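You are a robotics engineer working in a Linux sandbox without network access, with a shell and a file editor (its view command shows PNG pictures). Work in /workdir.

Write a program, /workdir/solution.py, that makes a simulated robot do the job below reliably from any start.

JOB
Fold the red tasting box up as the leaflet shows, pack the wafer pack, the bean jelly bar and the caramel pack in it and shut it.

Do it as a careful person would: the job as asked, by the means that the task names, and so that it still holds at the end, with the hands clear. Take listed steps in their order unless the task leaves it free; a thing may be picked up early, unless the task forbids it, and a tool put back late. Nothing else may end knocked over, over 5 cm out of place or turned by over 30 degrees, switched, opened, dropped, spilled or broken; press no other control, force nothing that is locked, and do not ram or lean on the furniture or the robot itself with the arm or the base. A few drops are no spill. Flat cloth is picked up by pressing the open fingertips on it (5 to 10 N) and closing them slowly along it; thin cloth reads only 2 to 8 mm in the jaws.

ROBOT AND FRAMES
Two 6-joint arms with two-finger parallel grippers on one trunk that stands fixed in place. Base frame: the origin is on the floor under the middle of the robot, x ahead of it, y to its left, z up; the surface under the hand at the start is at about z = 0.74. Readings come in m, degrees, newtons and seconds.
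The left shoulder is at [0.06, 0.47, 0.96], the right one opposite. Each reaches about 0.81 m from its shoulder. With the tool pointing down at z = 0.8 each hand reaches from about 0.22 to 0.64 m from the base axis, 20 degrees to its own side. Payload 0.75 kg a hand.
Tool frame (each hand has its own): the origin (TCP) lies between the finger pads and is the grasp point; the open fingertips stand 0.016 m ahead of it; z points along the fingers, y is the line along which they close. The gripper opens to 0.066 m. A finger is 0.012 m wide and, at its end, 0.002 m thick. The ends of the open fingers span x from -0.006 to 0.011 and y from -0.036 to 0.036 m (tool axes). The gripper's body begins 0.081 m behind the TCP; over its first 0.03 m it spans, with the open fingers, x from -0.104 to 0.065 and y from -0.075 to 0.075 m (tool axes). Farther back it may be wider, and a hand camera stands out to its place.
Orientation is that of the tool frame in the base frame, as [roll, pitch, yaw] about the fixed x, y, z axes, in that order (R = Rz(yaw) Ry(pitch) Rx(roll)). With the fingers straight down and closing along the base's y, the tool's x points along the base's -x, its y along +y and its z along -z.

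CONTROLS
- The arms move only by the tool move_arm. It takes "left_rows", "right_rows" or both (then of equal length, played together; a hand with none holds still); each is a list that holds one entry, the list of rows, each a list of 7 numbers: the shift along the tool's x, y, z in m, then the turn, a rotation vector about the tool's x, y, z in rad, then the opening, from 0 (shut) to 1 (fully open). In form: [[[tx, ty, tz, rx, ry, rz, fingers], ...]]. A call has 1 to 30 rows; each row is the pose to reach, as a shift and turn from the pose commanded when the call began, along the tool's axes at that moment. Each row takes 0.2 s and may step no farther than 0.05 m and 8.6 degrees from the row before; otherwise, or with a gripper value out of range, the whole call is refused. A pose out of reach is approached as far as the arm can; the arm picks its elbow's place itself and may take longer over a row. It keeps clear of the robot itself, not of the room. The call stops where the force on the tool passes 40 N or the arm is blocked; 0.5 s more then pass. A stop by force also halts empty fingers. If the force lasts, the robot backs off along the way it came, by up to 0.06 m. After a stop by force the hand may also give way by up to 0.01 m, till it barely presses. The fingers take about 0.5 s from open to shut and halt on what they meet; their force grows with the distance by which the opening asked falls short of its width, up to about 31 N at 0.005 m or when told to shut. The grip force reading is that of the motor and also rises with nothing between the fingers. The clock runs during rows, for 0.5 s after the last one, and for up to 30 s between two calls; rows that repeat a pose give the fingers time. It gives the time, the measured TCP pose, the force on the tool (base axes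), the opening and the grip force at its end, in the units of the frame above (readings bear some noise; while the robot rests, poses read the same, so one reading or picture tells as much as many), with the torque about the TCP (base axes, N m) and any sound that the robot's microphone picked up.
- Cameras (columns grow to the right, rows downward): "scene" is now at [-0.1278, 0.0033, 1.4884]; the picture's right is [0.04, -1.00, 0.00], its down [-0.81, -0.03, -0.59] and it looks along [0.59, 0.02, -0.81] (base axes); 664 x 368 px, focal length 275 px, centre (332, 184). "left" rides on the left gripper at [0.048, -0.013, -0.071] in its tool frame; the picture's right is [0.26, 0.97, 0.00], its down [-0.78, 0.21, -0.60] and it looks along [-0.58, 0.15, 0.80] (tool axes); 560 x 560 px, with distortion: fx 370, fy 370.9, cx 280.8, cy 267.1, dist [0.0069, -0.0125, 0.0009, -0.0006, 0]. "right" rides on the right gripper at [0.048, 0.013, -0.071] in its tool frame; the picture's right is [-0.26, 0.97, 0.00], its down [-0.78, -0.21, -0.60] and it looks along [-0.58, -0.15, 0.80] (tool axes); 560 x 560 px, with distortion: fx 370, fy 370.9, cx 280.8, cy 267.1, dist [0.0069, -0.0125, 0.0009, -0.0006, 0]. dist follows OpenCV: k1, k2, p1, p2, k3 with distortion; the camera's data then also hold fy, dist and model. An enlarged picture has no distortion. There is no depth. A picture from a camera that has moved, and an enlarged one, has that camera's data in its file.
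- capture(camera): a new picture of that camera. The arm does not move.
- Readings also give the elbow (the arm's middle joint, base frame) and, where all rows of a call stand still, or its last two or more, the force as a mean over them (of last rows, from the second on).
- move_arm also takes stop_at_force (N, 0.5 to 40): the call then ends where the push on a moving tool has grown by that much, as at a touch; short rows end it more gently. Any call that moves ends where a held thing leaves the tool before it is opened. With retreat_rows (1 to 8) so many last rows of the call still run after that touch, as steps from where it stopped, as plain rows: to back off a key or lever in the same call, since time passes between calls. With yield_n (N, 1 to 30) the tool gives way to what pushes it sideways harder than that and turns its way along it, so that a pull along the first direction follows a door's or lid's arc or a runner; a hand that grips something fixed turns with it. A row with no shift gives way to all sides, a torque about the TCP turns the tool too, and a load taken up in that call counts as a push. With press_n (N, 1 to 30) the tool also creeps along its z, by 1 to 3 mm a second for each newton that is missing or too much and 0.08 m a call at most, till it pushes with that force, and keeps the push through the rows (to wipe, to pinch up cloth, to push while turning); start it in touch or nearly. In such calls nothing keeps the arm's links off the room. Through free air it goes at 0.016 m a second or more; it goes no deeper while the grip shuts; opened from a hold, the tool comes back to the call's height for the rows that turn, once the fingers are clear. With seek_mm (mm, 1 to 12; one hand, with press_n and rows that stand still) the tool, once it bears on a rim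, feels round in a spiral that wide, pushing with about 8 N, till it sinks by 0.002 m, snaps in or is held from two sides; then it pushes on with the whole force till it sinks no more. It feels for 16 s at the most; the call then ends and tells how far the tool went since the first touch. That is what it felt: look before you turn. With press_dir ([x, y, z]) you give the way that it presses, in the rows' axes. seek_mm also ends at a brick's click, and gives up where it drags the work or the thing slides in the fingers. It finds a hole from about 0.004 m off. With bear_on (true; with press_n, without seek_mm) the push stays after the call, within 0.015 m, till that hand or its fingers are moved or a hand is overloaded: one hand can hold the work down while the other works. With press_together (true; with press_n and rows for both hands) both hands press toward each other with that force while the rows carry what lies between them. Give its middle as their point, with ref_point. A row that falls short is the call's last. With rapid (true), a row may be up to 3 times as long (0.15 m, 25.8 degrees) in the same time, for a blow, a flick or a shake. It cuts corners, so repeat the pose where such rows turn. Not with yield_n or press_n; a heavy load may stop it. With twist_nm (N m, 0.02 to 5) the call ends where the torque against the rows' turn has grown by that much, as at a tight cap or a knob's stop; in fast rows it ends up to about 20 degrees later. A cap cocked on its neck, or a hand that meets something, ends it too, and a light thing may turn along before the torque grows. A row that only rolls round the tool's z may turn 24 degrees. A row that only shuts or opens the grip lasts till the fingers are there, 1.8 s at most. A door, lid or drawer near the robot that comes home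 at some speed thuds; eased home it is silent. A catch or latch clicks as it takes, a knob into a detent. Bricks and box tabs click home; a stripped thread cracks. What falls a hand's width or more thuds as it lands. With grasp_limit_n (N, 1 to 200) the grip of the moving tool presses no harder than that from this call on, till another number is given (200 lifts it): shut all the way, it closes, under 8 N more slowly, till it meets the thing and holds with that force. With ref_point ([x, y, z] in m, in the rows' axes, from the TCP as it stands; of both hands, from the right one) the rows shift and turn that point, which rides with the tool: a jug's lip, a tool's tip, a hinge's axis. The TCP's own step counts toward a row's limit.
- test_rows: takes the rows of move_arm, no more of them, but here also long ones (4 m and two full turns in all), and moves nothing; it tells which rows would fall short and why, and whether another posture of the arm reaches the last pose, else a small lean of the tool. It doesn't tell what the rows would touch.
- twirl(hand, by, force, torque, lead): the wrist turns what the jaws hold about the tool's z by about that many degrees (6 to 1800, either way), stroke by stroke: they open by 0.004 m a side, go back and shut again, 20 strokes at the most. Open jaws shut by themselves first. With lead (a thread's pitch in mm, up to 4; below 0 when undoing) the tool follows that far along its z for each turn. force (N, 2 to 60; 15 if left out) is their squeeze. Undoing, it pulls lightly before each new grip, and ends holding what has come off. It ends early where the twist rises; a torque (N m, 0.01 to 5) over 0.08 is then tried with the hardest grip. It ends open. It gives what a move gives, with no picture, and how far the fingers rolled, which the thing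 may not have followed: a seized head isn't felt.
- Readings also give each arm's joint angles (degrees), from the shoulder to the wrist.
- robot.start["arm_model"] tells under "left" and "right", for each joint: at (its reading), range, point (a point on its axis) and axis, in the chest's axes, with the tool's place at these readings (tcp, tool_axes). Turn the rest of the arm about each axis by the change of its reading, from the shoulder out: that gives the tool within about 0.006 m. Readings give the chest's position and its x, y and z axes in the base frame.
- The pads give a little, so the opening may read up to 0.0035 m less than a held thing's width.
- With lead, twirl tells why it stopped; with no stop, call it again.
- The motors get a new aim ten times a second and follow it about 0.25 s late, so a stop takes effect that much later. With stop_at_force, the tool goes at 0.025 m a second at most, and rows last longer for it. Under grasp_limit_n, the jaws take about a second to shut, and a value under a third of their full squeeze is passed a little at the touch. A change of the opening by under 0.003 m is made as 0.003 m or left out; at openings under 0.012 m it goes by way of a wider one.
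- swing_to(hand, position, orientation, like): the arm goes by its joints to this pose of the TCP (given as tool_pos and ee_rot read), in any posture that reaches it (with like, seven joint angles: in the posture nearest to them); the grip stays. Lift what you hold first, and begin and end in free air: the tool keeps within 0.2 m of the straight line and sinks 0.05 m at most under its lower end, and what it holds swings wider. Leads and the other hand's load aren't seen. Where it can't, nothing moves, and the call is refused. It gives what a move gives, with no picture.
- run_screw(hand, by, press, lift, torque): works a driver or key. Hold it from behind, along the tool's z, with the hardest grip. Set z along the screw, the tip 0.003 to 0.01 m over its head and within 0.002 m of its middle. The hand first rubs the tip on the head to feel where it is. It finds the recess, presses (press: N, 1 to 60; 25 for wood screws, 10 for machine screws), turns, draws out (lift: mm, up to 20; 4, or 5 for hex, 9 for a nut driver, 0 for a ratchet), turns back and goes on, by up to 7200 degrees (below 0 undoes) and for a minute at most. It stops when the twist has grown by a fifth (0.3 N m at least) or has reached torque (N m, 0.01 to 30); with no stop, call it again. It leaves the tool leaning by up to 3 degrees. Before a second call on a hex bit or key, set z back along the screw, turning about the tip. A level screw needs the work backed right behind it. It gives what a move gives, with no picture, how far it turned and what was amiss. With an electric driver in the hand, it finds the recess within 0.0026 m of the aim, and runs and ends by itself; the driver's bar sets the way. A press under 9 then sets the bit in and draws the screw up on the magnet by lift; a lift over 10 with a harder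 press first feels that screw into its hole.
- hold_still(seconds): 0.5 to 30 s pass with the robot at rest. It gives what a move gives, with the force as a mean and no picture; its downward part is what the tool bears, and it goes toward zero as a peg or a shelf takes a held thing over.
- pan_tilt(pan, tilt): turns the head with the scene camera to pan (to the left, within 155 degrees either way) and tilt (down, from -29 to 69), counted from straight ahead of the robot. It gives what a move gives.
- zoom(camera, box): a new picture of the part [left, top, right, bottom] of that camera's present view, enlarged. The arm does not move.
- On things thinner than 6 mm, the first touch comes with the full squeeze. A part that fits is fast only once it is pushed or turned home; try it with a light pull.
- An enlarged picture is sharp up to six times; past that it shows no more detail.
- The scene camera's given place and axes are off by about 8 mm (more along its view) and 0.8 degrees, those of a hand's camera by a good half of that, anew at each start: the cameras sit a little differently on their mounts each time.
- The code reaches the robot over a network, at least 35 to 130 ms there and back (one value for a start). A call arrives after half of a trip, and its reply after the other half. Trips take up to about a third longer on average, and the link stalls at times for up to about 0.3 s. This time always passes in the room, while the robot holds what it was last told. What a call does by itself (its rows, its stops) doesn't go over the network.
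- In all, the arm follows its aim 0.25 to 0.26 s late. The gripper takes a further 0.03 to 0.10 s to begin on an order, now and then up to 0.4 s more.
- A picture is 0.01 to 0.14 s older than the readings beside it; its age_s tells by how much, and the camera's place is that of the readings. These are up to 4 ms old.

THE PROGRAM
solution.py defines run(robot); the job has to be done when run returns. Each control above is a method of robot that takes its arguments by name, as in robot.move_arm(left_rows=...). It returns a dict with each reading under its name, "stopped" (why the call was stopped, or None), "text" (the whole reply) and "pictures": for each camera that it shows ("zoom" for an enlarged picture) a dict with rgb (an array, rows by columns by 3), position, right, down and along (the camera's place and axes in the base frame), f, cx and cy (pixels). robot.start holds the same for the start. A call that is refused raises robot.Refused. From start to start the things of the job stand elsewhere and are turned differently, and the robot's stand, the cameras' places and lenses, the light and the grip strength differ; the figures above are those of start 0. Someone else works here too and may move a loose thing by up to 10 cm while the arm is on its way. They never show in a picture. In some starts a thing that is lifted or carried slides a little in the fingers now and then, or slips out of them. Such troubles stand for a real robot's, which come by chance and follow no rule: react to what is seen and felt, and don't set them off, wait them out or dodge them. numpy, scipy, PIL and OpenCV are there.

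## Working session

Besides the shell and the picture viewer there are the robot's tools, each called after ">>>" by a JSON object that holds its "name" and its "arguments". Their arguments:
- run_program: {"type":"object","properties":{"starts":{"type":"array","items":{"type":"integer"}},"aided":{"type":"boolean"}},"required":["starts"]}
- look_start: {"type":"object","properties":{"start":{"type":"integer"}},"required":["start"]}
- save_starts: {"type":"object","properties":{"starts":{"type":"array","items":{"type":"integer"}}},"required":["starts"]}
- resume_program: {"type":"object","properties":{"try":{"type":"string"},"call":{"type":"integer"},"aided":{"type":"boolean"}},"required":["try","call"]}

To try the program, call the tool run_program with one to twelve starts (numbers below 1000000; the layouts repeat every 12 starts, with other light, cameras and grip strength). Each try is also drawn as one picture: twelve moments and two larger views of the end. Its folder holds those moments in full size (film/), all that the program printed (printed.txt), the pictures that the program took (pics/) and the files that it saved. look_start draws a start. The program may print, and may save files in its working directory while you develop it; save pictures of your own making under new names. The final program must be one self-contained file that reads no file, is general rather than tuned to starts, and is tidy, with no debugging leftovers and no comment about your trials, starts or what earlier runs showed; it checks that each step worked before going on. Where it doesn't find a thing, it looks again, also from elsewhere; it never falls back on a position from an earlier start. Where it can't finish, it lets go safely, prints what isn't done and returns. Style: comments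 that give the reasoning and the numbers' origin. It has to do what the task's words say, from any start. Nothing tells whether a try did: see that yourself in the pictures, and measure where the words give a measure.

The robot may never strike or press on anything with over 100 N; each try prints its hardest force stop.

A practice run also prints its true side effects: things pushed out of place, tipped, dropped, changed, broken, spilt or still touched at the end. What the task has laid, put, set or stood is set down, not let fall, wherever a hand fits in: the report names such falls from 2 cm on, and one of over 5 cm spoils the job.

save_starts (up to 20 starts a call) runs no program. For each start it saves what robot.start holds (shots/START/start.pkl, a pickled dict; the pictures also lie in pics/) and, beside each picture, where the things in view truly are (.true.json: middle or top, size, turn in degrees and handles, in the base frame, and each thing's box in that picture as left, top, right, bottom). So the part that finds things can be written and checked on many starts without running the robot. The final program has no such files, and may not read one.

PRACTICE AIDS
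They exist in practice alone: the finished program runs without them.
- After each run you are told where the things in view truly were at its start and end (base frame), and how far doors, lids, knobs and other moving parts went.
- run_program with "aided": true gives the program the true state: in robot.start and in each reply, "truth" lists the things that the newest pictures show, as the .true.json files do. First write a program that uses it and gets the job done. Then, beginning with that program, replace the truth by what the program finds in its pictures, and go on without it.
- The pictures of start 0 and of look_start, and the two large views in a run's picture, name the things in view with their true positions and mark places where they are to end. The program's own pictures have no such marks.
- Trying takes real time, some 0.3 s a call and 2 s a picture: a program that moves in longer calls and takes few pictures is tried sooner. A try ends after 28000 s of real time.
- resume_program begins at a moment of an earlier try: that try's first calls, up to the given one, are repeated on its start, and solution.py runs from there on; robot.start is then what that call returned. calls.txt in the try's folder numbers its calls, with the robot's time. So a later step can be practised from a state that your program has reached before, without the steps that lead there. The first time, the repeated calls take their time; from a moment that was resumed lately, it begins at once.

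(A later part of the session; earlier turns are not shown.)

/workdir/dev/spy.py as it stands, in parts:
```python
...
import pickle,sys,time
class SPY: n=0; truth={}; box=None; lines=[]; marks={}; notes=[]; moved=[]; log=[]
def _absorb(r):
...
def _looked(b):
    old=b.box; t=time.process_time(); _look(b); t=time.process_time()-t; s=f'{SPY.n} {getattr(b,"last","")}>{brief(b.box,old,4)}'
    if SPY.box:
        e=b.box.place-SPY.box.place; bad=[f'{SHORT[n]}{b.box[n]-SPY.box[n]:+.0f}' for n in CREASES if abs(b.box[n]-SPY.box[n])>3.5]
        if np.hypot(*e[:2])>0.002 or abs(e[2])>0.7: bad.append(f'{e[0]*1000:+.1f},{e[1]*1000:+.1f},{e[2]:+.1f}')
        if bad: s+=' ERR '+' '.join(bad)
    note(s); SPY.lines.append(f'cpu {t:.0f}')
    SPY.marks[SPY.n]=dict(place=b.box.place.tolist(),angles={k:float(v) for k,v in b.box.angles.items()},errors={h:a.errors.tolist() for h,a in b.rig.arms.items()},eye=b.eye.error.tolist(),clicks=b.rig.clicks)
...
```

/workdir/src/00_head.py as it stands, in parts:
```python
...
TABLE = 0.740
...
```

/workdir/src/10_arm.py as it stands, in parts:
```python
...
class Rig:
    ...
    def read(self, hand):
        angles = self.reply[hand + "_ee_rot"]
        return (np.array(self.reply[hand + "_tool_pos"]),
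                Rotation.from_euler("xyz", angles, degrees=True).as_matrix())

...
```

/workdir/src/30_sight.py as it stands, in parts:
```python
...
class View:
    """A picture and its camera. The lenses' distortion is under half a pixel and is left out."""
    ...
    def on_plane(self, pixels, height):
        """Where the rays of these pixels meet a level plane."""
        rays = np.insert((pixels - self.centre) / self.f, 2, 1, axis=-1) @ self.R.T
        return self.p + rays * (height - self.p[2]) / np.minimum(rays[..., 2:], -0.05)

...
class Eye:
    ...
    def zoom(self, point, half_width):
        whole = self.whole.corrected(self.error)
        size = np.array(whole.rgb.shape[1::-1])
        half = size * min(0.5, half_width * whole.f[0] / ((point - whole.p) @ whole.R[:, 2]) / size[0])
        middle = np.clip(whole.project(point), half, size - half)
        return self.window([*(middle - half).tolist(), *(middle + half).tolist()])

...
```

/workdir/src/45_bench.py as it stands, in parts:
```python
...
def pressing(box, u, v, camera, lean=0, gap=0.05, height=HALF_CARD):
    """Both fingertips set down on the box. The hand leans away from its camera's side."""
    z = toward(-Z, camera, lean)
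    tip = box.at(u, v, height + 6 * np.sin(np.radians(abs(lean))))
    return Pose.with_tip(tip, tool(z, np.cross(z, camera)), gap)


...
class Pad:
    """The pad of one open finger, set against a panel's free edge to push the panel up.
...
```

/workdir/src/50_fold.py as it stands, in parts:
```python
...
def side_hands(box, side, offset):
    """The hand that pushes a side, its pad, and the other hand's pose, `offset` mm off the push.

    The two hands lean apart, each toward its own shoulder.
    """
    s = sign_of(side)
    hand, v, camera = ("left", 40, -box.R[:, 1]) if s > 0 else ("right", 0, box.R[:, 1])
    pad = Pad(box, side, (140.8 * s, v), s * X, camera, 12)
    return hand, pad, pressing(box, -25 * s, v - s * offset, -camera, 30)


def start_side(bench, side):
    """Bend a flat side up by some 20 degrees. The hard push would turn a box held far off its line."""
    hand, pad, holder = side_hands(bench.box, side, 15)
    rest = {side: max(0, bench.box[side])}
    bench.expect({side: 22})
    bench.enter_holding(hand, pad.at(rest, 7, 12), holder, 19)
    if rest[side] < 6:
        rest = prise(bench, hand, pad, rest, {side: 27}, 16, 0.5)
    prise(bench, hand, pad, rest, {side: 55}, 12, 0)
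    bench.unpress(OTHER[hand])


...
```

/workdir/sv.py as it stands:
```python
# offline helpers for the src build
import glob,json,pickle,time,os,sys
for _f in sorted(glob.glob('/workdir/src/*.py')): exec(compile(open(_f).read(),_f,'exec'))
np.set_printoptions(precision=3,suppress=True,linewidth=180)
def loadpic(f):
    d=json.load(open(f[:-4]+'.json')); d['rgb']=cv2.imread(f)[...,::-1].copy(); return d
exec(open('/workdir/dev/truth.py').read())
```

```bash
cd /workdir && cat src/40_calib* dry2.py; cat /tmp/c2.py
```

```text
# ---------------------------------------------------------------- calibrating the arms

ROOM_PIVOT = np.array([0.42, 0.08, 0.0])    # the middle of the work; the room is turned about it


class Sighting:
    """A hand camera's picture of the flat blank, with the pose that the arm read."""

    def __init__(self, hand, read, view, blank):
        self.hand, self.read, self.view, self.blank = hand, read, view, blank
        self.q = inverse(hand, *read)

    def match(self, pattern, spread, expected=(0,) * 6):
        self.error, information, misfit = camera_error(pattern, self.view, self.blank, spread, expected)
        self.good = misfit < 1.3
        # The model of the arm leaves about 0.6 mm and 0.15 degrees unexplained.
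        floor = np.diag(np.repeat([0.0006, np.radians(0.15)], 3) ** 2)
        self.weight = np.zeros((6, 6))
        if self.good:
            self.weight = np.linalg.cholesky(np.linalg.inv(np.linalg.inv(information) + floor)).T

    def predicted(self, errors, room):
        """The camera's error that these errors of the arm and of the room would cause."""
        p, R = true_pose(self.hand, self.q, errors)
        lens = p + R @ (self.read[1].T @ (self.view.p - self.read[0]) + errors[12:15])
        back = rotation(-Z * room[2])
        lens = ROOM_PIVOT + back @ (lens - ROOM_PIVOT - [room[0], room[1], 0])
        return np.r_[lens - self.view.p, rotation_vector(back @ R @ rotation(errors[15:]) @ self.read[1].T)]


def sighting_postures(hand, blank, count=15):
    """Varied postures over the work in which the hand's camera faces the blank."""
    side = 1 if hand == "left" else -1
    chance, postures = np.random.default_rng(1), []
    for _ in range(40000):
        q = np.radians(chance.uniform([20, -10, 40, -70, 25, -165], [75, 55, 120, 70, 100, 165]))
        q[0] *= -side
        p, R, points, _ = forward(hand, q)
        # High over the packs, and short of the leaflet that stands behind the work.
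        if not (0.85 < p[2] < 0.96 and R[2, 2] < -0.75 and 0.27 < p[0] and max(p[0], points[3, 0]) < 0.48):
            continue
        # The camera's place, and the middle of what it sees past the fingers.
        lens, sight = p + R @ [0.048, -0.013 * side, -0.071], R @ unit([-0.36, 0.1 * side, 0.93])
        u, v, _ = blank.R.T @ (lens + sight * (TABLE - lens[2]) / min(sight[2], -0.1) - blank.p)
        if sight[2] < -0.7 and abs(u) < 0.09 and -0.13 < v < 0.25:
            postures.append(q)
            if len(postures) == count:
                break
    return sorted(postures, key=lambda q: q[5])


def take_sightings(rig, hand, blank):
    sightings = []
    for q in sighting_postures(hand, blank):
        try:
            rig.swing(hand, Pose(*forward(hand, q)[:2], FULL_GAP))
        except Hitch:
            continue
        rig.wait(0.5)
        view = View(rig.call("capture", camera=hand)["pictures"][hand])
        sightings.append(Sighting(hand, rig.read(hand), view, blank))
    rig.park(hand)
    return sightings


def fit_arms(sightings):
    """Each arm's errors, and the shift and turn that the scene camera's room needs.

    An arm has six joint offsets, and a shift and a turn each of its base and of its
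    camera's mount. Their spreads are those of the errors that this robot is said to have.
    """
    degree = np.radians(1)
    arm = np.repeat([3 * degree, 3 * degree, 0.003, 0.5 * degree, 0.004, 0.5 * degree], 3)
    spread = np.r_[arm, arm, 0.015, 0.015, 1.5 * degree]

    def parts(x):
        x = x * spread
        return {"left": x[:18], "right": x[18:36]}, x[36:]

    def residuals(x):
        errors, room = parts(x)
        return np.concatenate([s.weight @ (s.predicted(errors[s.hand], room) - s.error)
                               for s in sightings if s.good] + [x])

    return parts(least_squares(residuals, np.zeros(len(spread)), loss="soft_l1", f_scale=1.5).x)


def calibrate(rig, eye):
    """Calibrate both arms and the scene camera on the flat blank, and return the blank."""
    blank = eye.find_blank()
    eye.calibrate(blank)
    sightings = []
    for hand in HANDS:
        for _ in range(3):
            taken = take_sightings(rig, hand, blank)
            # They are worth nothing if someone has moved the blank in the meantime.
            now = Box(*eye.measure([blank], []).place)
            if now.distance_to(blank) < 0.003:
                sightings += taken
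                break
            blank = now
    # The first fit tells where to look in the pictures that were too far off to match.
    for sighting in sightings:
        sighting.match(eye.pattern, (0.02, np.radians(4)))
    errors, room = fit_arms(sightings)
    for sighting in sightings:
        sighting.match(eye.pattern, (0.005, np.radians(1)), sighting.predicted(errors[sighting.hand], room))
    errors, room = fit_arms(sightings)
    for hand in HANDS:
        misfits = [np.linalg.norm((s.predicted(errors[hand], room) - s.error)[:3])
                   for s in sightings if s.good and s.hand == hand]
        if len(misfits) < 7 or np.median(misfits) > 0.004:
            raise Hitch(f"the {hand} hand's pictures do not match the blank")
    for hand, arm in rig.arms.items():
        arm.errors = errors[hand]
    middle = ROOM_PIVOT + rotation(Z * room[2]) @ (blank.p - ROOM_PIVOT) + [room[0], room[1], 0]
    blank = Box(*middle[:2], blank.place[2] + np.degrees(room[2]))
    eye.calibrate(blank)
    return blank


# kinematic dry run of src with clearance check: python3 dry2.py [START] [dx dy dyaw]
exec(open('/workdir/sv.py').read())
T2=0.0015; _F=FINGER; exec(open('/workdir/dev/hull.py').read().replace('FINGER','HFINGER'))
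start=int(sys.argv[1]) if len(sys.argv)>1 else 5; off=np.array([*map(float,sys.argv[2:5])] or [0,0,0])*[MM,MM,1]
THINGS=json.load(open(f'/workdir/shots/{start}/pics/000_scene.true.json'))['things']
class Mock:
    class Refused(Exception): pass
    def __init__(s):
        s.start=pickle.load(open(f'/workdir/shots/{start}/start.pkl','rb')); s.r=dict(s.start); s.cmd={}; s.q={}; s.calls=0; s.rows=0
    def put(s,h,p,R,g=None,jump=True):
        q=inverse(h,p,R); assert q is not None,(h,p)
        if jump and np.abs(q-s.q[h]).max()>0.4: BAD.setdefault('JUMP '+h,(np.degrees(s.q[h]).round(),np.degrees(q).round()))
        s.cmd[h]=(p,R); s.q[h]=q; Q.setdefault(h,[]).append(np.degrees(q)); p,R=forward(h,q+sag(h,q))[:2]
        s.r[h+'_tool_pos']=list(p); s.r[h+'_ee_rot']=list(Rotation.from_matrix(R).as_euler('xyz',degrees=True))
        if g is not None: s.r[h+'_grip_width']=max(g*0.066,HELD[0]); s.r[h+'_gripper_force']=5
    def out(s): s.calls+=1; s.r['stopped']=None; s.r['text']=''; s.r['heard']='click'; return dict(s.r)
    def swing_to(s,hand,position,orientation,like):
        s.put(hand,np.array(position),Rotation.from_euler('xyz',orientation,degrees=True).as_matrix(),jump=False); return s.out()
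    def move_arm(s,**k):
        for h in HANDS:
            if h+'_rows' in k:
                p0,R0=s.cmd[h]; last=np.zeros(3); lr=np.eye(3); assert len(k[h+'_rows'][0])<=30; s.rows+=len(k[h+'_rows'][0])
                for r in k[h+'_rows'][0]:
                    r=np.array(r); M=rotation(r[3:6])
                    assert np.linalg.norm(r[:3]-last)<=0.05,'step'; assert np.degrees(np.linalg.norm(rotation_vector(lr.T@M)))<=8.6,'turn'
                    last,lr=r[:3],M; s.put(h,p0+R0@r[:3],R0@M,r[6])
        return s.out()
    def __getattr__(s,n): return lambda **k: s.out()
BAD={}; Q={}; HELD=[0.002]; DONE=set()
class FakeEye:
    box_view=pack_view=None
    def measure(s,guesses,creases):
        g=guesses[0]
        for pl in(NEAR_SIDE_PLACE,WORK_PLACE):
            if np.allclose(g.place,pl): return Box(*(g.place+off),g.angles)
        return g
    def has_moved(s,*a): return False
    def find_pack(s,name,*a):
        t=[t for t in THINGS if t['name']==name][0]; DONE.add(name); HELD[0]=PACKS[name][0][1]*MM
        return Pack(np.array([*t['centre'][:2],TABLE]),t['yaw'],np.array(PACKS[name][0])*MM)
def is_packed(b,name): return name in DONE
def set_up(rig):
    global B
    for h in HANDS: rig.park(h)
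    B=Bench(rig,FakeEye(),true_box(THINGS)); return B
_aim=Arm.aim
def aim(a,pose):
    q=_aim(a,pose); R=forward(a.hand,a.q)[1]; lean=np.degrees(np.linalg.norm(rotation_vector(R.T@pose.R)))
    if lean>0.7: BAD['lean '+a.hand[0]]=max(BAD.get('lean '+a.hand[0],0),round(lean))
    if 'B' in globals() and a.hand==LAST[0]:
        A={h:hand_parts(*forward(h,x.q)[:2],max(x.goal.gap,0.004)) for h,x in B.rig.arms.items()}
        v={'hands':hands_gap(*A.values())}
        for h in HANDS:
            if B.rig.is_parked(h): continue
            v['table '+h[0]],v['plate '+h[0]]=room_gap(A[h])
            F={k:f for k,f in B.box.frames().items() if f[0][2,2]<0.97 and abs(B.box.angles.get(k,0)-B.expected.angles.get(k,0))<5}
            if STEP[0] not in('fold_lid_parts','shut','raise_back'):
                for (part,n),g in card_gaps(A[h],F).items(): v[f'{h[0]}.{part[:1] if part[0]=="f" else part}:{SHORT[n]}']=min(g+0.003,v.get(f'{h[0]}.{part[:1]}:{SHORT[n]}',1))
        for kk,x in v.items():
            if x<(0.015 if kk=='hands' else 0.006): BAD[kk]=min(BAD.get(kk,99),round(x*1000))
    return q
LAST=[None]; SAID=set(); STEP=['']
Arm.aim=aim
_plan=Rig.plan
def plan(r,paths,*a):
    LAST[0]=list(paths)[-1]; c=_plan(r,paths,*a)
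    for row in c:
        P={h:x.command for h,x in r.arms.items()}; P.update(zip(paths,row)); A={h:hand_parts(p.p,p.R,p.gap) for h,p in P.items()}
        for kk,x,lim in [('CMD',hands_gap(*A.values()),0.008)]+[('CMDplate',room_gap(A[h])[1],0.02) for h in paths]:
            if x<lim: BAD[kk]=min(BAD.get(kk,99),round(x*1000))
    return c
Rig.plan=plan
_att=Bench.attempt
def att(b,step,*a):
    BAD.clear(); Q.clear(); HELD[0]=0.002; STEP[0]=step.__name__; _att(b,step,*a)
    lim=' '.join(f'{h[0]}J{j+1}={x:.0f}' for h in Q for j in range(6) for x in(np.min(Q[h],0)[j],np.max(Q[h],0)[j]) if min(x-np.degrees(JOINT_LOW[j]),np.degrees(JOINT_HIGH[j])-x)<(12 if j>2 else -1))
    line=' '.join(map(str,(step.__name__,*a,{k:v for k,v in BAD.items() if '.f:' not in k or v<-4},lim)))
    if line not in SAID and not line.endswith('{} '): SAID.add(line); print(line[:200])
Bench.attempt=att
m=Mock(); run(m); print('calls',m.calls,'rows',m.rows)
exec(open('/workdir/sv.py').read())
T2=0.0015; exec(open('/workdir/dev/hull.py').read().replace('FINGER','HFINGER'))
src=open('/workdir/dry2.py').read(); exec(src[src.index('class Mock'):src.index('class FakeEye')]); start=5
class E:
    box_view=None
    def has_moved(s,*a): return False
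_plan=Rig.plan; G=[]
def plan(r,paths,*a):
    c=_plan(r,paths,*a)
    if len(paths)==2:
        for row in c[::1]: G.append(hands_gap(*[hand_parts(p.p,p.R,p.gap) for p in row]))
    return c
Rig.plan=plan
for side,place in (('near side',NEAR_SIDE_PLACE),('far side',WORK_PLACE)):
  for lean,hl,u,off in ((12,30,25,30),(20,30,25,15),(20,30,25,25),(12,35,25,15),(12,30,40,15),(20,33,35,15),(15,33,35,25)):
    def side_hands(box, side, offset):
        s = sign_of(side)
        hand, v, camera = ("left", 40, -box.R[:, 1]) if s > 0 else ("right", 0, box.R[:, 1])
        return hand, Pad(box, side, (140.8 * s, v), s * X, camera, lean), pressing(box, -u * s, v - s * off, -camera, hl, 0.04)
    m=Mock(); rig=Rig(m); G.clear()
    for h in HANDS: rig.park(h)
    start_side(Bench(rig,E(),Box(*place)),side); print(side,lean,hl,u,off,round(1000*min(G)),[np.max(Q[h],0)[1].round() for h in Q]); Q.clear()
```

```bash
cd /workdir && python3 - <<'E'
import re
p='src/50_fold.py'; s=open(p).read()
s=s.replace("pad = Pad(box, side, (140.8 * s, v), s * X, camera, 12)\n    return hand, pad, pressing(box, -25 * s, v - s * offset, -camera, 30)","pad = Pad(box, side, (140.8 * s, v), s * X, camera, 15)\n    return hand, pad, pressing(box, -35 * s, v - s * offset, -camera, 33, 0.04)")
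s=s.replace("side_hands(bench.box, side, 15)","side_hands(bench.box, side, 25 if side == \"near side\" else 32)")
open(p,'w').write(s)
p='dev/spy.py'; s=open(p).read()
s=s.replace("e=b.box.place-SPY.box.place; bad=","e=b.box.place-SPY.box.place\n        if SPY.off is None: SPY.off=e; s+=f' off {e[0]*1000:+.1f},{e[1]*1000:+.1f},{e[2]:+.1f}'\n        e=e-SPY.off; bad=")
s=s.replace("class SPY: n=0;","class SPY: off=None; n=0;")
open(p,'w').write(s)
E
./mk2 stages=0-0 && python3 dry2.py 5 | head -8
```

```text
1753 lines
start_side far side {'CMD': 7} 
fold_ear near back ear {'CMDplate': 18, 'hands': 11} 
fold_ear near front ear {'CMDplate': 17} 
overbend_wing near wing {'CMDplate': 12} 
raise_back {'JUMP left': (array([-35.,  10., 139., -74.,  28., 122.]), array([-39.,   8., 136., -54.,  26.,  98.]))} lJ5=117 lJ6=169
The box is folded, packed and shut.
calls 306 rows 1576
```

>>> {"name": "run_program", "arguments": {"starts": [5,0,7], "aided": true}}

```text
start 5: the program ran to its end; ended at 653 s after 369 calls; force stops 0; side effects: none; picture: runs/053_start5/film.png
truly, at the start (base frame, m): red tasting box middle [0.399, 0.015, 0.741], turned -6.0 degrees; wafer pack middle [0.604, -0.246, 0.75], turned 32.0 degrees; red tasting box inside top [0.399, 0.017, 0.743], turned -6.0 degrees; bean jelly bar middle [0.367, -0.227, 0.75], turned -24.0 degrees; caramel pack middle [0.348, 0.454, 0.749], turned -6.0 degrees; red tasting box inner wall middle [0.383, -0.146, 0.741], turned to 0.0 degrees (shut 90.0, open 0.0); red tasting box wall top middle [0.385, -0.118, 0.741], turned to -0.0 degrees (shut 90.0, open 0.0); red tasting box front wall middle [0.388, -0.091, 0.741], turned to -0.0 degrees (shut 90.0, open 0.0); red tasting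 box left front ear middle [0.273, -0.08, 0.741], turned to -0.0 degrees (shut 90.0, open 0.0); red tasting box right front ear middle [0.504, -0.104, 0.741], turned to -0.0 degrees (shut 90.0, open 0.0); red tasting box left back ear middle [0.295, 0.132, 0.741], turned to 0.0 degrees (shut 90.0, open 0.0); red tasting box back wall middle [0.41, 0.121, 0.741], turned to -0.0 degrees (shut 90.0, open 0.0); red tasting box left lid wing middle [0.316, 0.235, 0.741], turned to 0.0 degrees (shut 90.0, open 0.0); red tasting box lid middle [0.421, 0.221, 0.741], turned to 0.0 degrees (shut 90.0, open 0.0); red tasting box left side middle [0.284, 0.027, 0.741], turned to 0.0 degrees (shut 90.0, open 0.0); red tasting box right side middle [0.515, 0.003, 0.741], turned to 0.0 degrees (shut 90.0, open 0.0)
truly, at the end (base frame, m): red tasting box middle [0.358, 0.013, 0.741], turned 2.0 degrees; wafer pack middle [0.604, -0.246, 0.75], turned 32.0 degrees; red tasting box inside top [0.358, 0.014, 0.743], turned 2.0 degrees; bean jelly bar middle [0.367, -0.227, 0.75], turned -24.0 degrees; caramel pack middle [0.348, 0.454, 0.749], turned -6.0 degrees; short divider middle [0.307, -0.47, 0.762], turned -90.0 degrees; short divider middle [0.343, -0.47, 0.762], turned -90.0 degrees; short divider middle [0.379, -0.47, 0.762], turned -90.0 degrees; short divider stand middle [0.343, -0.47, 0.748], turned -90.0 degrees; red tasting box lid flap middle [0.347, 0.316, 0.742], turned to 0.1 degrees (shut 90.0, open 0.0); clear cover middle [0.52, -0.47, 0.775], turned -90.0 degrees; red tasting box lid middle [0.351, 0.22, 0.742], turned to -0.1 degrees (shut 90.0, open 0.0); red tasting box left lid wing middle [0.245, 0.219, 0.742], turned to 0.2 degrees (shut 90.0, open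 0.0); red tasting box right lid wing middle [0.456, 0.227, 0.742], turned to 0.2 degrees (shut 90.0, open 0.0); long divider middle [0.317, -0.76, 0.762], turned -90.0 degrees; long divider middle [0.353, -0.76, 0.762], turned -90.0 degrees
truly, parts that move: red tasting box inner wall turns from 90 (shut) to 0 (open) degrees: 0 at the start, 0 to 0.2 on the way, 0.2 at the end; red tasting box wall top turns from 90 (shut) to 0 (open) degrees: -0 at the start, -0.2 to -0 on the way, -0.2 at the end; red tasting box front wall turns from 90 (shut) to 0 (open) degrees: -0 at the start, -0 to 0.3 on the way, 0.1 at the end; red tasting box left front ear turns from 90 (shut) to 0 (open) degrees: -0 at the start, -23.6 to -0 on the way, -10.1 at the end; red tasting box right front ear turns from 90 (shut) to 0 (open) degrees: -0 at the start, -0 to 0.2 on the way, 0.2 at the end; red tasting box left back ear turns from 90 (shut) to 0 (open) degrees: 0 at the start, -23.6 to 0.1 on the way, -10.1 at the end; red tasting box back wall turns from 90 (shut) to 0 (open) degrees: -0 at the start, -0.3 to 0.1 on the way, 0.1 at the end; red tasting box left lid wing turns from 90 (shut) to 0 (open) degrees: 0 at the start, 0 to 0.3 on the way, 0.2 at the end
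103 >402,21,-5.6  off +2.7,+6.2,+0.4
113 shift>425,23,-1.5 
132 start_side>429,19,0.9 N=10
147 start_side>430,18,1.4 
162 fold_side>435,18,1.8 N=86 nb=-10 nf=-10 ERR +2.0,+0.2,+0.3
173 shift>366,17,0.3 
192 start_side>363,20,2.5 
211 start_side>360,24,5.2 lid=4 nw=14 fl=-5 ERR in+5 lid+4 nw+14 fl-5
222 shift>366,13,0.0 nw=1 ERR in+4
241 start_side>362,15,2.6  ERR rim-4 in+6
260 start_side>359,18,4.9 nw=15 fl=-4 ERR rim-4 in+4 lid+4 nw+14 fl-5
271 shift>365,17,0.3 nw=-1 ERR rim-4 in+5
290 start_side>360,20,3.2  ERR rim-4 in+6
301 shift>366,13,0.5  ERR rim-5 in+7
320 start_side>363,13,2.5  ERR rim-6 in+7
339 start_side>358,17,6.0 lid=5 nw=22 fl=-6 ERR rim-7 in+8 lid+5 nw+22 fl-6
350 shift>366,16,-0.2 nw=-1 fl=-1 ERR rim-7 in+8
369 start_side>362,18,2.4  ERR rim-8 in+8
Stopped: lifting the far side has not worked. Not done: sides.

start 0: the program ran to its end; ended at 792 s after 443 calls; force stops 0; side effects: none; picture: runs/053_start0/film.png
truly, at the start (base frame, m): red tasting box middle [0.473, -0.003, 0.741], turned 2.0 degrees; wafer pack middle [0.492, -0.274, 0.75], turned -8.0 degrees; red tasting box inside top [0.473, -0.001, 0.743], turned 2.0 degrees; bean jelly bar middle [0.348, -0.263, 0.75], turned 17.0 degrees; caramel pack middle [0.549, 0.433, 0.749], turned -29.0 degrees; red tasting box left lid wing middle [0.36, 0.204, 0.741], turned to 0.0 degrees (shut 90.0, open 0.0); red tasting box left back ear middle [0.353, 0.099, 0.741], turned to 0.0 degrees (shut 90.0, open 0.0); red tasting box lid middle [0.466, 0.204, 0.741], turned to 0.0 degrees (shut 90.0, open 0.0); red tasting box back wall middle [0.469, 0.103, 0.741], turned to -0.0 degrees (shut 90.0, open 0.0); red tasting box lid flap middle [0.463, 0.3, 0.741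], turned to 0.0 degrees (shut 90.0, open 0.0); red tasting box left side middle [0.356, -0.007, 0.741], turned to 0.0 degrees (shut 90.0, open 0.0); red tasting box right lid wing middle [0.572, 0.21, 0.741], turned to 0.0 degrees (shut 90.0, open 0.0); red tasting box right back ear middle [0.585, 0.106, 0.741], turned to 0.0 degrees (shut 90.0, open 0.0); red tasting box left front ear middle [0.36, -0.114, 0.741], turned to -0.0 degrees (shut 90.0, open 0.0); red tasting box right side middle [0.589, 0.0, 0.741], turned to 0.0 degrees (shut 90.0, open 0.0); red tasting box inner wall middle [0.478, -0.165, 0.741], turned to 0.0 degrees (shut 90.0, open 0.0)
truly, at the end (base frame, m): red tasting box middle [0.366, 0.018, 0.741], turned 3.0 degrees; wafer pack middle [0.492, -0.274, 0.75], turned -8.0 degrees; red tasting box inside top [0.366, 0.02, 0.743], turned 3.0 degrees; bean jelly bar middle [0.348, -0.263, 0.75], turned 17.0 degrees; caramel pack middle [0.549, 0.433, 0.749], turned -29.0 degrees; short divider middle [0.307, -0.47, 0.762], turned -90.0 degrees; short divider middle [0.343, -0.47, 0.762], turned -90.0 degrees; short divider middle [0.379, -0.47, 0.762], turned -90.0 degrees; short divider stand middle [0.343, -0.47, 0.748], turned -90.0 degrees; red tasting box lid flap middle [0.349, 0.322, 0.742], turned to 0.1 degrees (shut 90.0, open 0.0); clear cover middle [0.52, -0.47, 0.775], turned -90.0 degrees; red tasting box lid middle [0.355, 0.225, 0.742], turned to -0.1 degrees (shut 90.0, open 0.0); red tasting box left lid wing middle [0.249, 0.223, 0.742], turned to 0.1 degrees (shut 90.0, open 0.0); red tasting box right lid wing middle [0.46, 0.234, 0.742], turned to 0.1 degrees (shut 90.0, open 0.0); long divider middle [0.317, -0.76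, 0.762], turned -90.0 degrees; long divider middle [0.353, -0.76, 0.762], turned -90.0 degrees
truly, parts that move: red tasting box left lid wing turns from 90 (shut) to 0 (open) degrees: 0 at the start, 0 to 0.1 on the way, 0.1 at the end; red tasting box left back ear turns from 90 (shut) to 0 (open) degrees: 0 at the start, -36.9 to 0.1 on the way, -18.2 at the end; red tasting box lid turns from 90 (shut) to 0 (open) degrees: 0 at the start, -0.2 to 0.1 on the way, -0.1 at the end; red tasting box back wall turns from 90 (shut) to 0 (open) degrees: -0 at the start, -0.4 to 0.2 on the way, 0.1 at the end; red tasting box lid flap turns from 90 (shut) to 0 (open) degrees: 0 at the start, 0 to 0.1 on the way, 0.1 at the end; red tasting box left side turns from 90 (shut) to 0 (open) degrees: 0 at the start, 0 to 148.7 on the way, 88.1 at the end; red tasting box right lid wing turns from 90 (shut) to 0 (open) degrees: 0 at the start, 0 to 0.2 on the way, 0.1 at the end; red tasting box right back ear turns from 90 (shut) to 0 (open) degrees: 0 at the start, 0 to 0.8 on the way, 0.8 at the end
103 >468,-3,1.2  off -5.2,+0.2,-0.6
113 shift>437,15,0.6 
132 start_side>439,13,1.6 N=10
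142 shift>429,18,0.9 
157 start_side>431,16,1.6 
172 start_side>432,15,1.9 
fold_side: stopped in row 4 (right hand): the held thing left the tool; the commanded pose is now the measured one; looking again
188 fold_side>452,21,3.1 N=76
199 shift>425,20,0.1 
214 fold_side>425,20,0.2 N=88 nb=-17 nf=-19 ERR in+4
225 shift>363,16,0.5  ERR in+4
244 start_side>360,19,2.8  ERR rim-4 in+6
255 shift>365,15,0.5  ERR in+4
274 start_side>362,18,3.0  ERR in+6
285 shift>365,16,0.1  ERR in+5
304 start_side>361,19,2.6  ERR in+6
315 shift>365,14,0.2  ERR in+5
334 start_side>362,18,2.6  ERR in+6
353 start_side>360,21,5.1 nw=9 ERR in+4 lid+4 nw+9 fl-4
364 shift>363,16,1.1 nw=1 ERR in+4
383 start_side>361,19,3.5  ERR rim-4 in+4
394 shift>363,16,1.4  ERR rim-4 in+4
413 start_side>360,20,3.8  ERR in+4
424 shift>364,16,0.4  ERR in+4
443 start_side>362,19,2.6 
Stopped: lifting the far side has not worked. Not done: sides.

start 7: the program ran to its end; ended at 785 s after 444 calls; force stops 0; side effects: none; picture: runs/053_start7/film.png
truly, at the start (base frame, m): red tasting box middle [0.435, 0.021, 0.741], turned 18.0 degrees; wafer pack middle [0.709, -0.142, 0.75], turned 9.0 degrees; red tasting box inside top [0.434, 0.023, 0.743], turned 18.0 degrees; bean jelly bar middle [0.45, -0.267, 0.75], turned 6.0 degrees; caramel pack middle [0.437, 0.456, 0.749], turned 37.0 degrees; red tasting box left front ear middle [0.358, -0.117, 0.741], turned to -0.0 degrees (shut 90.0, open 0.0); red tasting box left lid wing middle [0.268, 0.188, 0.741], turned to 0.0 degrees (shut 90.0, open 0.0); red tasting box lid middle [0.37, 0.218, 0.741], turned to -0.0 degrees (shut 90.0, open 0.0); red tasting box left side middle [0.324, -0.015, 0.741], turned to 0.0 degrees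 (shut 90.0, open 0.0); red tasting box left back ear middle [0.291, 0.085, 0.741], turned to 0.0 degrees (shut 90.0, open 0.0); red tasting box back wall middle [0.401, 0.122, 0.741], turned to -0.0 degrees (shut 90.0, open 0.0); red tasting box front wall middle [0.468, -0.08, 0.741], turned to -0.0 degrees (shut 90.0, open 0.0); red tasting box wall top middle [0.476, -0.106, 0.741], turned to -0.0 degrees (shut 90.0, open 0.0); red tasting box lid flap middle [0.34, 0.31, 0.741], turned to 0.0 degrees (shut 90.0, open 0.0); red tasting box inner wall middle [0.485, -0.132, 0.741], turned to -0.0 degrees (shut 90.0, open 0.0); red tasting box right lid wing middle [0.469, 0.254, 0.741], turned to 0.0 degrees (shut 90.0, open 0.0)
truly, at the end (base frame, m): red tasting box middle [0.357, 0.019, 0.742], turned 2.0 degrees; wafer pack middle [0.709, -0.142, 0.75], turned 9.0 degrees; red tasting box inside top [0.357, 0.021, 0.743], turned 2.0 degrees; bean jelly bar middle [0.45, -0.267, 0.75], turned 6.0 degrees; caramel pack middle [0.437, 0.456, 0.749], turned 37.0 degrees; short divider middle [0.357, -0.47, 0.762], turned -90.0 degrees; short divider middle [0.393, -0.47, 0.762], turned -90.0 degrees; short divider stand middle [0.393, -0.47, 0.748], turned -90.0 degrees; short divider middle [0.429, -0.47, 0.762], turned -90.0 degrees; red tasting box lid flap middle [0.347, 0.323, 0.742], turned to 0.1 degrees (shut 90.0, open 0.0); clear cover middle [0.57, -0.47, 0.775], turned -90.0 degrees; red tasting box lid middle [0.35, 0.226, 0.741], turned to 0.0 degrees (shut 90.0, open 0.0); red tasting box left lid wing middle [0.244, 0.226, 0.742], turned to 0.2 degrees (shut 90.0, open 0.0); red tasting box right lid wing middle [0.456, 0.233, 0.742], turned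 to 0.2 degrees (shut 90.0, open 0.0); long divider middle [0.367, -0.76, 0.762], turned -90.0 degrees; long divider middle [0.403, -0.76, 0.762], turned -90.0 degrees
truly, parts that move: red tasting box left front ear turns from 90 (shut) to 0 (open) degrees: -0 at the start, -32.9 to 0.2 on the way, -15.7 at the end; red tasting box left lid wing turns from 90 (shut) to 0 (open) degrees: 0 at the start, 0 to 0.2 on the way, 0.2 at the end; red tasting box lid turns from 90 (shut) to 0 (open) degrees: -0 at the start, -0.2 to 0.3 on the way, 0 at the end; red tasting box left side turns from 90 (shut) to 0 (open) degrees: 0 at the start, 0 to 147.8 on the way, 88.1 at the end; red tasting box left back ear turns from 90 (shut) to 0 (open) degrees: 0 at the start, -32.9 to 0.1 on the way, -15.8 at the end; red tasting box back wall turns from 90 (shut) to 0 (open) degrees: -0 at the start, -0.1 to 0.7 on the way, -0 at the end; red tasting box front wall turns from 90 (shut) to 0 (open) degrees: -0 at the start, -0 to 0.4 on the way, 0 at the end; red tasting box wall top turns from 90 (shut) to 0 (open) degrees: -0 at the start, -0.1 to -0 on the way, -0.1 at the end
103 >438,24,18.5  off +3.5,+2.5,+0.3
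113 shift>435,15,3.9 
123 shift>431,18,1.4 
142 start_side>433,17,2.8 N=11
157 start_side>435,16,2.9 
167 shift>433,19,1.3 
182 fold_side>444,22,2.3 N=49
192 shift>429,19,0.7 
207 fold_side>432,18,0.7 N=88 nb=-15 nf=-16 ERR rim-4
218 shift>364,15,0.6  ERR in+4
237 start_side>361,17,3.5 nw=3 ERR in+4
248 shift>365,17,0.5 
267 start_side>361,18,3.6 nw=5 ERR in+4 nw+4
278 shift>366,12,0.9 nw=-1 ERR rim-4 in+6
297 start_side>362,15,4.4 nw=9 ERR rim-5 in+6 nw+9
308 shift>365,16,0.6 nw=-0 ERR rim-6 in+6
327 start_side>361,19,4.1 nw=8 ERR rim-6 in+6 nw+8 fl-4
338 shift>365,17,1.0 nw=-1 ERR rim-6 in+7
357 start_side>361,20,3.7 nw=5 ERR rim-7 in+7 nw+4
368 shift>367,15,0.6 nw=-2 ERR rim-5 in+7
387 start_side>358,23,7.4 F=4 lid=6 nw=33 fl=-5 ERR rim-5 in+6 lid+6 nw+33 fl-5
398 shift>365,16,0.7 nw=2 fl=0 ERR rim-6 in+7
417 start_side>357,24,7.5 F=16 lid=9 nw=35 fl=-6 ERR rim-7 in+8 bk-5 lid+9 nw+35 fl-6
428 shift>363,18,0.4 lid=3 nw=1 fl=1 ERR rim-6 in+7
fold_side: stopped in row 5 (left hand): the held thing left the tool; the commanded pose is now the measured one; looking again
444 fold_side>361,21,2.3 F=83 ERR rim-5 in+7
The box is folded, packed and shut.
```

```bash
cd /workdir && sed -n '/^113/,/^211/p' runs/053_start5/log.txt | cut -c1-170 | grep -v 'swing<\|^[0-9]* zoom\|window<'; grep cpu runs/053_start5/log.txt | tr '\n' ' '
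```

```text
## 113 shift>425,23,-1.5 
cpu 1
== start_side ('near side',)
116 send<enter L e-1,2,-1 w40.0 g0.1 F12 R e-1,-1,-2 w45.2 g0.0 F4 | 421,16,-1.8 
118 send<press L e0,1,-2 w40.0 g0.0 F24 | 421,16,-1.8 
119 send<braced L e-1,1,-3 w40.1 g0.7 F25 R e2,0,1 w47.9 g8.3 F15 | 421,16,-1.8 
120 send<braced L e-2,1,-2 w40.6 g1.9 F23 R e1,-3,-6 w47.2 g6.3 F25 | 423,15,-1.1 N=18
121 wait<prise | 423,15,-1.0 
122 send<braced L e-2,1,-2 w40.5 g1.9 F24 R e0,1,-1 w45.2 g0.0 F14 | 423,15,-1.0 N=5
123 send<braced L e-2,1,-3 w40.5 g2.2 F23 R e4,-1,1 w47.0 g5.9 F12 | 423,15,-1.0 
124 send<braced L e-1,0,-2 w40.5 g1.0 F23 R e-11,-6,-20 w46.6 g4.5 F14 | 425,13,0.6 N=22
125 wait<prise | 425,13,0.7 N=24
126 send<braced L e-1,0,-2 w40.5 g1.5 F18 R e0,-2,-2 w45.2 g0.1 F3 | 426,13,0.5 N=10
127 send<unpress L e0,-1,2 w40.0 g0.0 F10 | 426,13,0.5 
128 send<park L e-1,-1,-1 w40.0 g0.2 F12 | 426,13,0.5 
130 send<park R e0,-1,1 w45.2 g0.1 F12 | 426,13,0.5 
## 132 start_side>429,19,0.9 N=10
cpu 5
== start_side ('near side',)
135 send<enter L e-1,2,0 w40.0 g0.1 F11 R e-1,-2,0 w45.2 g0.0 F4 | 426,13,0.5 
137 send<press L e1,2,-2 w40.0 g0.0 F25 | 426,13,0.5 
138 send<braced L e1,2,-2 w40.0 g0.0 F26 R e2,0,1 w47.0 g5.7 F18 | 426,13,0.5 N=9
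139 send<braced L e1,2,-2 w40.1 g0.7 F23 R e-13,-1,-18 w46.6 g4.6 F14 | 426,13,0.8 N=26
140 wait<prise | 426,13,0.9 N=27
141 send<braced L e1,2,-2 w40.1 g0.1 F25 R e2,-1,-3 w45.2 g0.0 F9 | 426,13,0.9 N=12
142 send<unpress L e2,1,-3 w40.0 g0.0 F5 | 427,12,0.8 
143 send<park L e1,-3,-2 w40.0 g0.0 F13 | 427,12,0.8 
145 send<park R e3,1,2 w45.2 g0.1 F12 | 427,12,0.8 
## 147 start_side>430,18,1.4 
cpu 5
== fold_side ('near side',)
150 send<enter L e0,1,0 w40.0 g0.1 F11 R e-1,0,-1 w45.2 g0.1 F3 | 427,12,0.9 
152 send<press L e0,2,-2 w40.0 g0.1 F20 | 427,12,0.9 
153 send<braced L e0,2,-2 w40.1 g0.0 F20 R e1,0,2 w47.1 g6.3 F13 | 427,12,1.0 N=10
154 send<braced L e2,2,-2 w40.1 g0.6 F18 R e-3,3,3 w15.6 g1.6 F19 | 430,12,1.3 N=139 nb=-6 nf=-6
155 wait<sweep | 430,12,1.4 N=145 nb=-24 nf=-24
156 send<braced L e2,2,-2 w40.1 g0.3 F16 R e2,-1,-2 w31.4 g0.1 F6 | 430,12,1.4 N=86 nb=-10 nf=-10
157 send<unpress L e1,2,-1 w40.0 g0.0 F6 | 431,12,1.4 
158 send<park L e1,0,0 w40.0 g0.0 F12 | 431,12,1.4 
160 send<park R e1,1,-1 w31.4 g0.0 F13 | 431,12,1.3 
## 162 fold_side>435,18,1.8 N=86 nb=-10 nf=-10 ERR +2.0,+0.2,+0.3
cpu 5
== shift ((0.365, 0.015, 0),)
164 send<enter L e-2,-1,2 w40.0 g0.1 F3 | 431,12,1.3 
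166 send<grip L e0,0,1 w40.0 g0.1 F3 | 431,12,1.3 
167 send<grip L e1,1,-1 w1.8 g32.6 F9 | 432,12,1.3 N=88
168 send<shift L e4,1,-1 w1.8 g32.6 F14 | 365,10,-0.5 
169 send<shift L e1,1,-1 w1.8 g33.4 F4 | 362,11,-0.2 
170 send<release L e-1,0,-1 w34.8 g0.0 F5 | 362,11,-0.1 N=86
171 send<park L e-2,1,0 w34.8 g0.1 F11 | 362,11,-0.1 
## 173 shift>366,17,0.3 
cpu 1
== start_side ('far side',)
176 send<enter L e-1,3,0 w44.8 g0.1 F10 R e-2,-1,-1 w40.3 g0.1 F11 | 362,11,-0.1 
178 send<press R e-2,-1,0 w40.3 g0.0 F23 | 362,11,-0.1 
179 send<braced L e-2,1,0 w46.7 g6.6 F25 R e-1,0,-1 w40.9 g1.9 F27 | 362,11,-0.1 
180 send<braced L e-3,7,-15 w47.1 g7.6 F27 R e0,1,-1 w40.7 g1.1 F23 | 359,13,2.0 F=9
181 wait<prise | 358,14,2.1 
182 send<braced L e2,-5,1 w44.8 g0.0 F18 R e0,0,0 w41.0 g2.8 F23 | 358,14,2.1 F=0
183 send<braced L e-5,-4,0 w46.1 g4.6 F20 R e0,1,-1 w41.0 g2.5 F26 | 359,14,2.1 
184 send<braced L e-32,-9,-27 w44.8 g0.2 F19 R e1,1,-1 w41.0 g2.2 F23 | 359,14,2.0 
185 wait<prise | 359,14,2.0 
186 send<braced L e0,-2,0 w44.8 g0.1 F9 R e1,1,0 w41.0 g2.8 F24 | 359,14,2.0 
187 send<unpress R e2,2,-1 w40.3 g0.1 F5 | 359,14,2.0 
188 send<park L e1,-4,-1 w44.8 g0.1 F17 | 359,14,2.0 
190 send<park R e1,2,0 w40.3 g0.0 F11 | 359,14,2.0 
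## 192 start_side>363,20,2.5 
cpu 5
== start_side ('far side',)
195 send<enter L e1,1,3 w44.8 g0.0 F4 R e-1,-2,1 w40.3 g0.1 F11 | 359,14,2.0 
197 send<press R e0,-1,-1 w40.3 g0.1 F29 | 359,14,2.0 
198 send<braced L e-1,1,0 w46.7 g5.7 F17 R e1,0,0 w40.7 g1.3 F27 | 360,15,2.2 
199 send<braced L e-3,9,-15 w47.2 g7.9 F25 R e1,1,0 w41.1 g2.6 F30 | 356,17,4.7 F=8
200 wait<prise | 356,17,4.8 
201 send<braced L e-1,-2,-2 w44.8 g0.1 F17 R e2,1,0 w40.8 g1.8 F27 | 356,17,4.8 F=0
202 send<braced L e-5,-1,0 w46.2 g4.0 F12 R e2,2,-1 w40.8 g1.2 F28 | 356,18,4.8 
203 send<braced L e-34,-6,-31 w44.8 g0.0 F17 R e2,2,0 w40.9 g1.9 F24 | 356,18,4.8 
204 wait<prise | 356,18,4.7 
205 send<braced L e-4,1,-6 w44.8 g0.0 F18 R e3,1,0 w40.9 g1.8 F26 | 356,18,4.7 
206 send<unpress R e-1,2,-1 w40.3 g0.2 F6 | 356,18,4.7 
207 send<park L e-2,-2,-4 w44.8 g0.1 F16 | 356,18,4.7 
209 send<park R e0,2,0 w40.3 g0.0 F11 | 357,18,4.7 
cpu 1 cpu 1 cpu 5 cpu 5 cpu 5 cpu 1 cpu 5 cpu 5 cpu 2 cpu 5 cpu 5 cpu 2 cpu 5 cpu 1 cpu 5 cpu 5 cpu 1 cpu 4 
```

```bash
cd /workdir && sed -n '/^## 172/,/^## 214/p' runs/053_start0/log.txt | cut -c1-150 | grep -v 'park\|cpu\|enter'; sed -n '/^## 167/,/^## 182/p;/^## 368/,/^## 444/p' runs/053_start7/log.txt | cut -c1-150 | grep -v 'park\|cpu\|enter\|shift\|grip\|press'; ls runs/053_start7/pics | tail -5
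```

```text
## 172 start_side>432,15,1.9 
== fold_side ('near side',)
176 window<has_moved | 437,15,2.5 
177 send<press L e1,0,-1 w40.3 g0.1 F21 | 437,15,2.5 
178 send<braced L e1,0,-1 w39.8 g0.0 F24 R e2,-1,4 w47.1 g6.0 F25 | 437,15,2.5 N=9
179 send<braced L e5,4,-1 w39.6 g0.2 F18 R e-10,7,3 w15.4 g8.2 F16 | 442,19,2.5 N=125
180 wait<sweep | 442,19,2.7 N=128
181 send<braced L e5,4,-1 w40.0 g0.0 F7 R e19,8,-36 w14.3 g0.5 F5 | 442,19,2.7 N=100 stopped: stopped in row 4 (right hand): the held thing left the t
182 send<release L e3,-3,10 w48.2 g0.0 F13 | 453,20,3.6 N=80
183 send<release R e2,5,11 w22.2 g0.1 F14 | 456,21,3.4 N=76
188 window<zoom | 456,21,3.3 
## 188 fold_side>452,21,3.1 N=76
== shift ((0.425, 0.02, 0),)
191 window<has_moved | 456,21,3.4 
192 send<grip L e0,0,-1 w40.5 g0.0 F4 | 456,21,3.4 
193 send<grip L e2,1,-2 w2.0 g31.2 F6 | 459,22,3.8 N=87
194 send<shift L e4,2,-2 w2.0 g30.8 F16 | 433,22,1.1 N=88
195 send<shift L e-1,1,-1 w2.0 g30.9 F15 | 429,20,0.5 
196 send<release L e-1,0,-1 w35.0 g0.1 F7 | 429,20,0.6 N=76
199 window<zoom | 428,20,0.4 
## 199 shift>425,20,0.1 
== fold_side ('near side',)
203 window<has_moved | 429,20,0.6 
204 send<press L e-1,1,-1 w39.8 g0.2 F23 | 428,20,0.6 
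205 send<braced L e-1,1,-1 w39.8 g0.1 F21 R e4,0,2 w31.2 g1.0 F8 | 428,20,0.6 N=81
206 send<braced L e0,1,-2 w39.8 g0.1 F23 R e-2,2,4 w14.3 g2.0 F19 | 428,20,0.6 N=142 nb=-14 nf=-14
207 wait<sweep | 429,20,0.7 N=149 nb=-37 nf=-37
208 send<braced L e0,1,-1 w39.8 g0.0 F22 R e0,0,-2 w27.9 g0.0 F6 | 429,20,0.7 N=89 nb=-18 nf=-18
209 send<unpress L e1,0,-3 w39.8 g0.0 F5 | 429,20,0.5 
214 window<zoom | 430,20,0.9 
## 214 fold_side>425,20,0.2 N=88 nb=-17 nf=-19 ERR in+4
== fold_side ('near side',)
171 window<has_moved | 429,17,1.0 
173 send<braced L e-3,-1,-2 w40.0 g0.8 F22 R e1,-1,2 w47.0 g6.5 F16 | 430,17,1.1 N=11
174 send<braced L e6,2,-2 w39.6 g0.1 F21 R e-22,7,-14 w15.5 g3.8 F19 | 439,20,1.2 N=84
175 wait<sweep | 440,20,1.6 
176 send<braced L e7,3,-2 w39.6 g0.0 F15 R e-1,0,-3 w31.4 g0.1 F6 | 441,20,1.9 N=48
182 window<zoom | 440,20,1.9 
## 182 fold_side>444,22,2.3 N=49
== start_side ('far side',)
372 window<has_moved | 363,13,0.3 
374 send<braced L e-1,1,1 w47.0 g6.9 F17 R e0,-1,-1 w38.9 g0.1 F29 | 363,14,0.3 
375 send<braced L e-1,8,-14 w47.4 g7.8 F29 R e-2,1,-1 w38.9 g0.1 F30 | 361,17,2.3 F=8
376 wait<prise | 360,17,2.5 
377 send<braced L e0,-1,2 w44.8 g0.0 F21 R e-2,1,-1 w38.9 g0.0 F30 | 360,17,2.5 F=0
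378 send<braced L e-4,0,1 w46.2 g3.7 F23 R e-1,1,-1 w38.9 g0.0 F30 | 361,17,2.5 
379 send<braced L e4,14,-20 w46.6 g6.0 F29 R e-7,4,-1 w38.5 g0.2 F27 | 354,22,6.7 F=17
380 wait<prise | 354,22,6.9 
381 send<braced L e-1,2,0 w44.8 g0.0 F7 R e-7,4,-1 w38.5 g0.0 F26 | 354,22,6.9 F=4
387 window<zoom | 355,22,7.0 
## 387 start_side>358,23,7.4 F=4 lid=6 nw=33 fl=-5 ERR rim-5 in+6 lid+6 nw+33 fl-5
390 window<has_moved | 354,22,6.9 
395 send<release L e1,3,0 w34.8 g0.1 F6 | 361,14,0.3 
398 window<zoom | 362,14,0.3 
== start_side ('far side',)
402 window<has_moved | 361,14,0.3 
404 send<braced L e-2,2,1 w47.0 g7.9 F14 R e0,-1,-1 w38.9 g0.2 F28 | 361,15,0.3 
405 send<braced L e-3,11,-10 w47.0 g8.0 F28 R e-3,1,-1 w38.9 g0.1 F27 | 357,18,3.1 F=13
406 wait<prise | 357,18,3.2 
407 send<braced L e-1,3,2 w44.8 g0.0 F20 R e-3,1,-1 w38.9 g0.1 F28 | 357,18,3.1 F=6
408 send<braced L e-5,0,0 w45.9 g4.0 F12 R e-2,2,-1 w39.2 g0.1 F34 | 358,18,3.2 
409 send<braced L e1,12,-13 w46.2 g5.3 F26 R e-6,5,-1 w38.9 g0.0 F25 | 353,23,6.8 F=32
410 wait<prise | 353,23,6.9 
411 send<braced L e-3,1,-1 w44.8 g0.1 F16 R e-6,5,-1 w38.9 g0.0 F24 | 353,23,6.9 F=15
417 window<zoom | 354,23,7.0 
## 417 start_side>357,24,7.5 F=16 lid=9 nw=35 fl=-6 ERR rim-7 in+8 bk-5 lid+9 nw+35 fl-6
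420 window<has_moved | 353,23,6.9 
425 send<release L e3,3,1 w34.8 g0.1 F6 | 359,17,0.0 N=88
428 window<zoom | 359,17,0.0 
== fold_side ('far side',)
432 window<has_moved | 359,17,0.0 
434 send<braced L e-1,-4,0 w46.2 g3.6 F17 R e1,-1,-1 w39.2 g0.1 F20 | 359,17,0.0 
435 send<braced L e6,0,1 w15.5 g7.3 F14 R e-1,1,-1 w38.9 g0.0 F21 | 357,19,1.4 F=136 fb=-4 ff=-4
436 wait<sweep | 357,19,1.4 F=139 fb=-10 ff=-10
437 send<braced L e-19,0,-32 w14.1 g0.8 F10 R e-1,0,-1 w39.2 g0.1 F1 | 357,19,1.8 F=104 fb=-1 ff=-1 stopped: stopped in row 5 (left hand): the held th
438 send<release L e-4,-4,6 w21.8 g0.0 F11 | 357,19,1.8 F=83
439 send<release R e2,4,8 w47.4 g0.0 F12 | 357,19,1.9 
444 window<zoom | 357,19,1.7 
## 444 fold_side>361,21,2.3 F=83 ERR rim-5 in+7
475_zoom.png
479_zoom.json
479_zoom.png
493_zoom.json
493_zoom.png
```

```bash
cd /workdir && ls runs/053_start7/pics/*zoom.png | tail -8 | tr '\n' ' '; cat sv.py | head -40
```

```text
runs/053_start7/pics/436_zoom.png runs/053_start7/pics/444_zoom.png runs/053_start7/pics/448_zoom.png runs/053_start7/pics/464_zoom.png runs/053_start7/pics/467_zoom.png runs/053_start7/pics/475_zoom.png runs/053_start7/pics/479_zoom.png runs/053_start7/pics/493_zoom.png # offline helpers for the src build
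import glob,json,pickle,time,os,sys
for _f in sorted(glob.glob('/workdir/src/*.py')): exec(compile(open(_f).read(),_f,'exec'))
np.set_printoptions(precision=3,suppress=True,linewidth=180)
def loadpic(f):
    d=json.load(open(f[:-4]+'.json')); d['rgb']=cv2.imread(f)[...,::-1].copy(); return d
exec(open('/workdir/dev/truth.py').read())
```

View /workdir/runs/053_start7/pics/464_zoom.png

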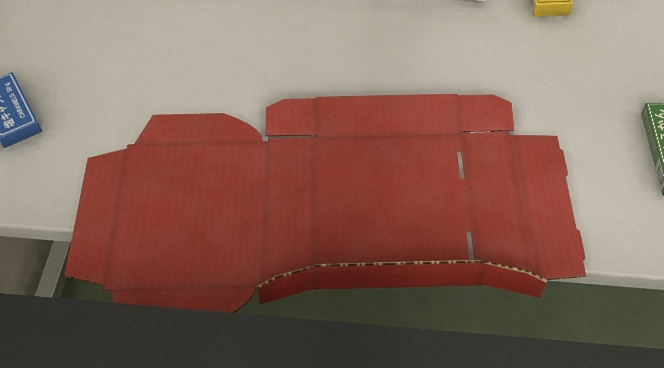

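```bash
cd /workdir && grep -n -A6 'def room_gap' dev/hull.py; python3 - <<'E'
exec(open('/workdir/sv.py').read())
for f in ['runs/053_start7/pics/464_zoom.png']+[sorted(glob.glob(f'runs/053_start{s}/pics/*zoom.png'))[-1] for s in (0,5)]:
    v=View(loadpic(f)); out=[]
    for c in (30,330,630):
        col=v.rgb[:,c].mean(axis=1); ref=v.rgb[-5:,c].mean(axis=0); d=np.abs(cv2.blur(v.rgb,(9,1))[:,c]-ref).max(axis=1); r=np.nonzero(d>9)[0].max()
        out.append(v.on_plane(np.array([c,r+0.5]),TABLE)[:2])
    print(v.p,np.array(out).ravel())
E
```

```text
21:def room_gap(A):
22-    P=np.vstack([points_of(x) for n,x in A.items() if n[0]!='f'])
23-    return (P[:,2]-0.743).min(),np.maximum(P[:,0]-0.18,P[:,2]-0.846).min()
24-def _sheet(poly,pitch=5.0):
25-    V=np.array(poly,float); P=[np.linspace(a,b,2+int(np.linalg.norm(a-b)/2.5)) for a,b in zip(V,np.roll(V,1,0))]
26-    G=np.mgrid[V[:,0].min():V[:,0].max():pitch,V[:,1].min():V[:,1].max():pitch].reshape(2,-1).T
27-    P.append(G[[cv2.pointPolygonTest(V.astype(np.float32),(float(x),float(y)),False)>0 for x,y in G]])
[-0.128  0.007  1.489] [ 0.217  0.355  0.217  0.068  0.218 -0.209]
[-0.128  0.011  1.489] [ 0.217  0.362  0.218  0.067  0.216 -0.213]
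[-0.129  0.012  1.488] [ 0.204  0.359  0.209  0.06   0.214 -0.221]
```

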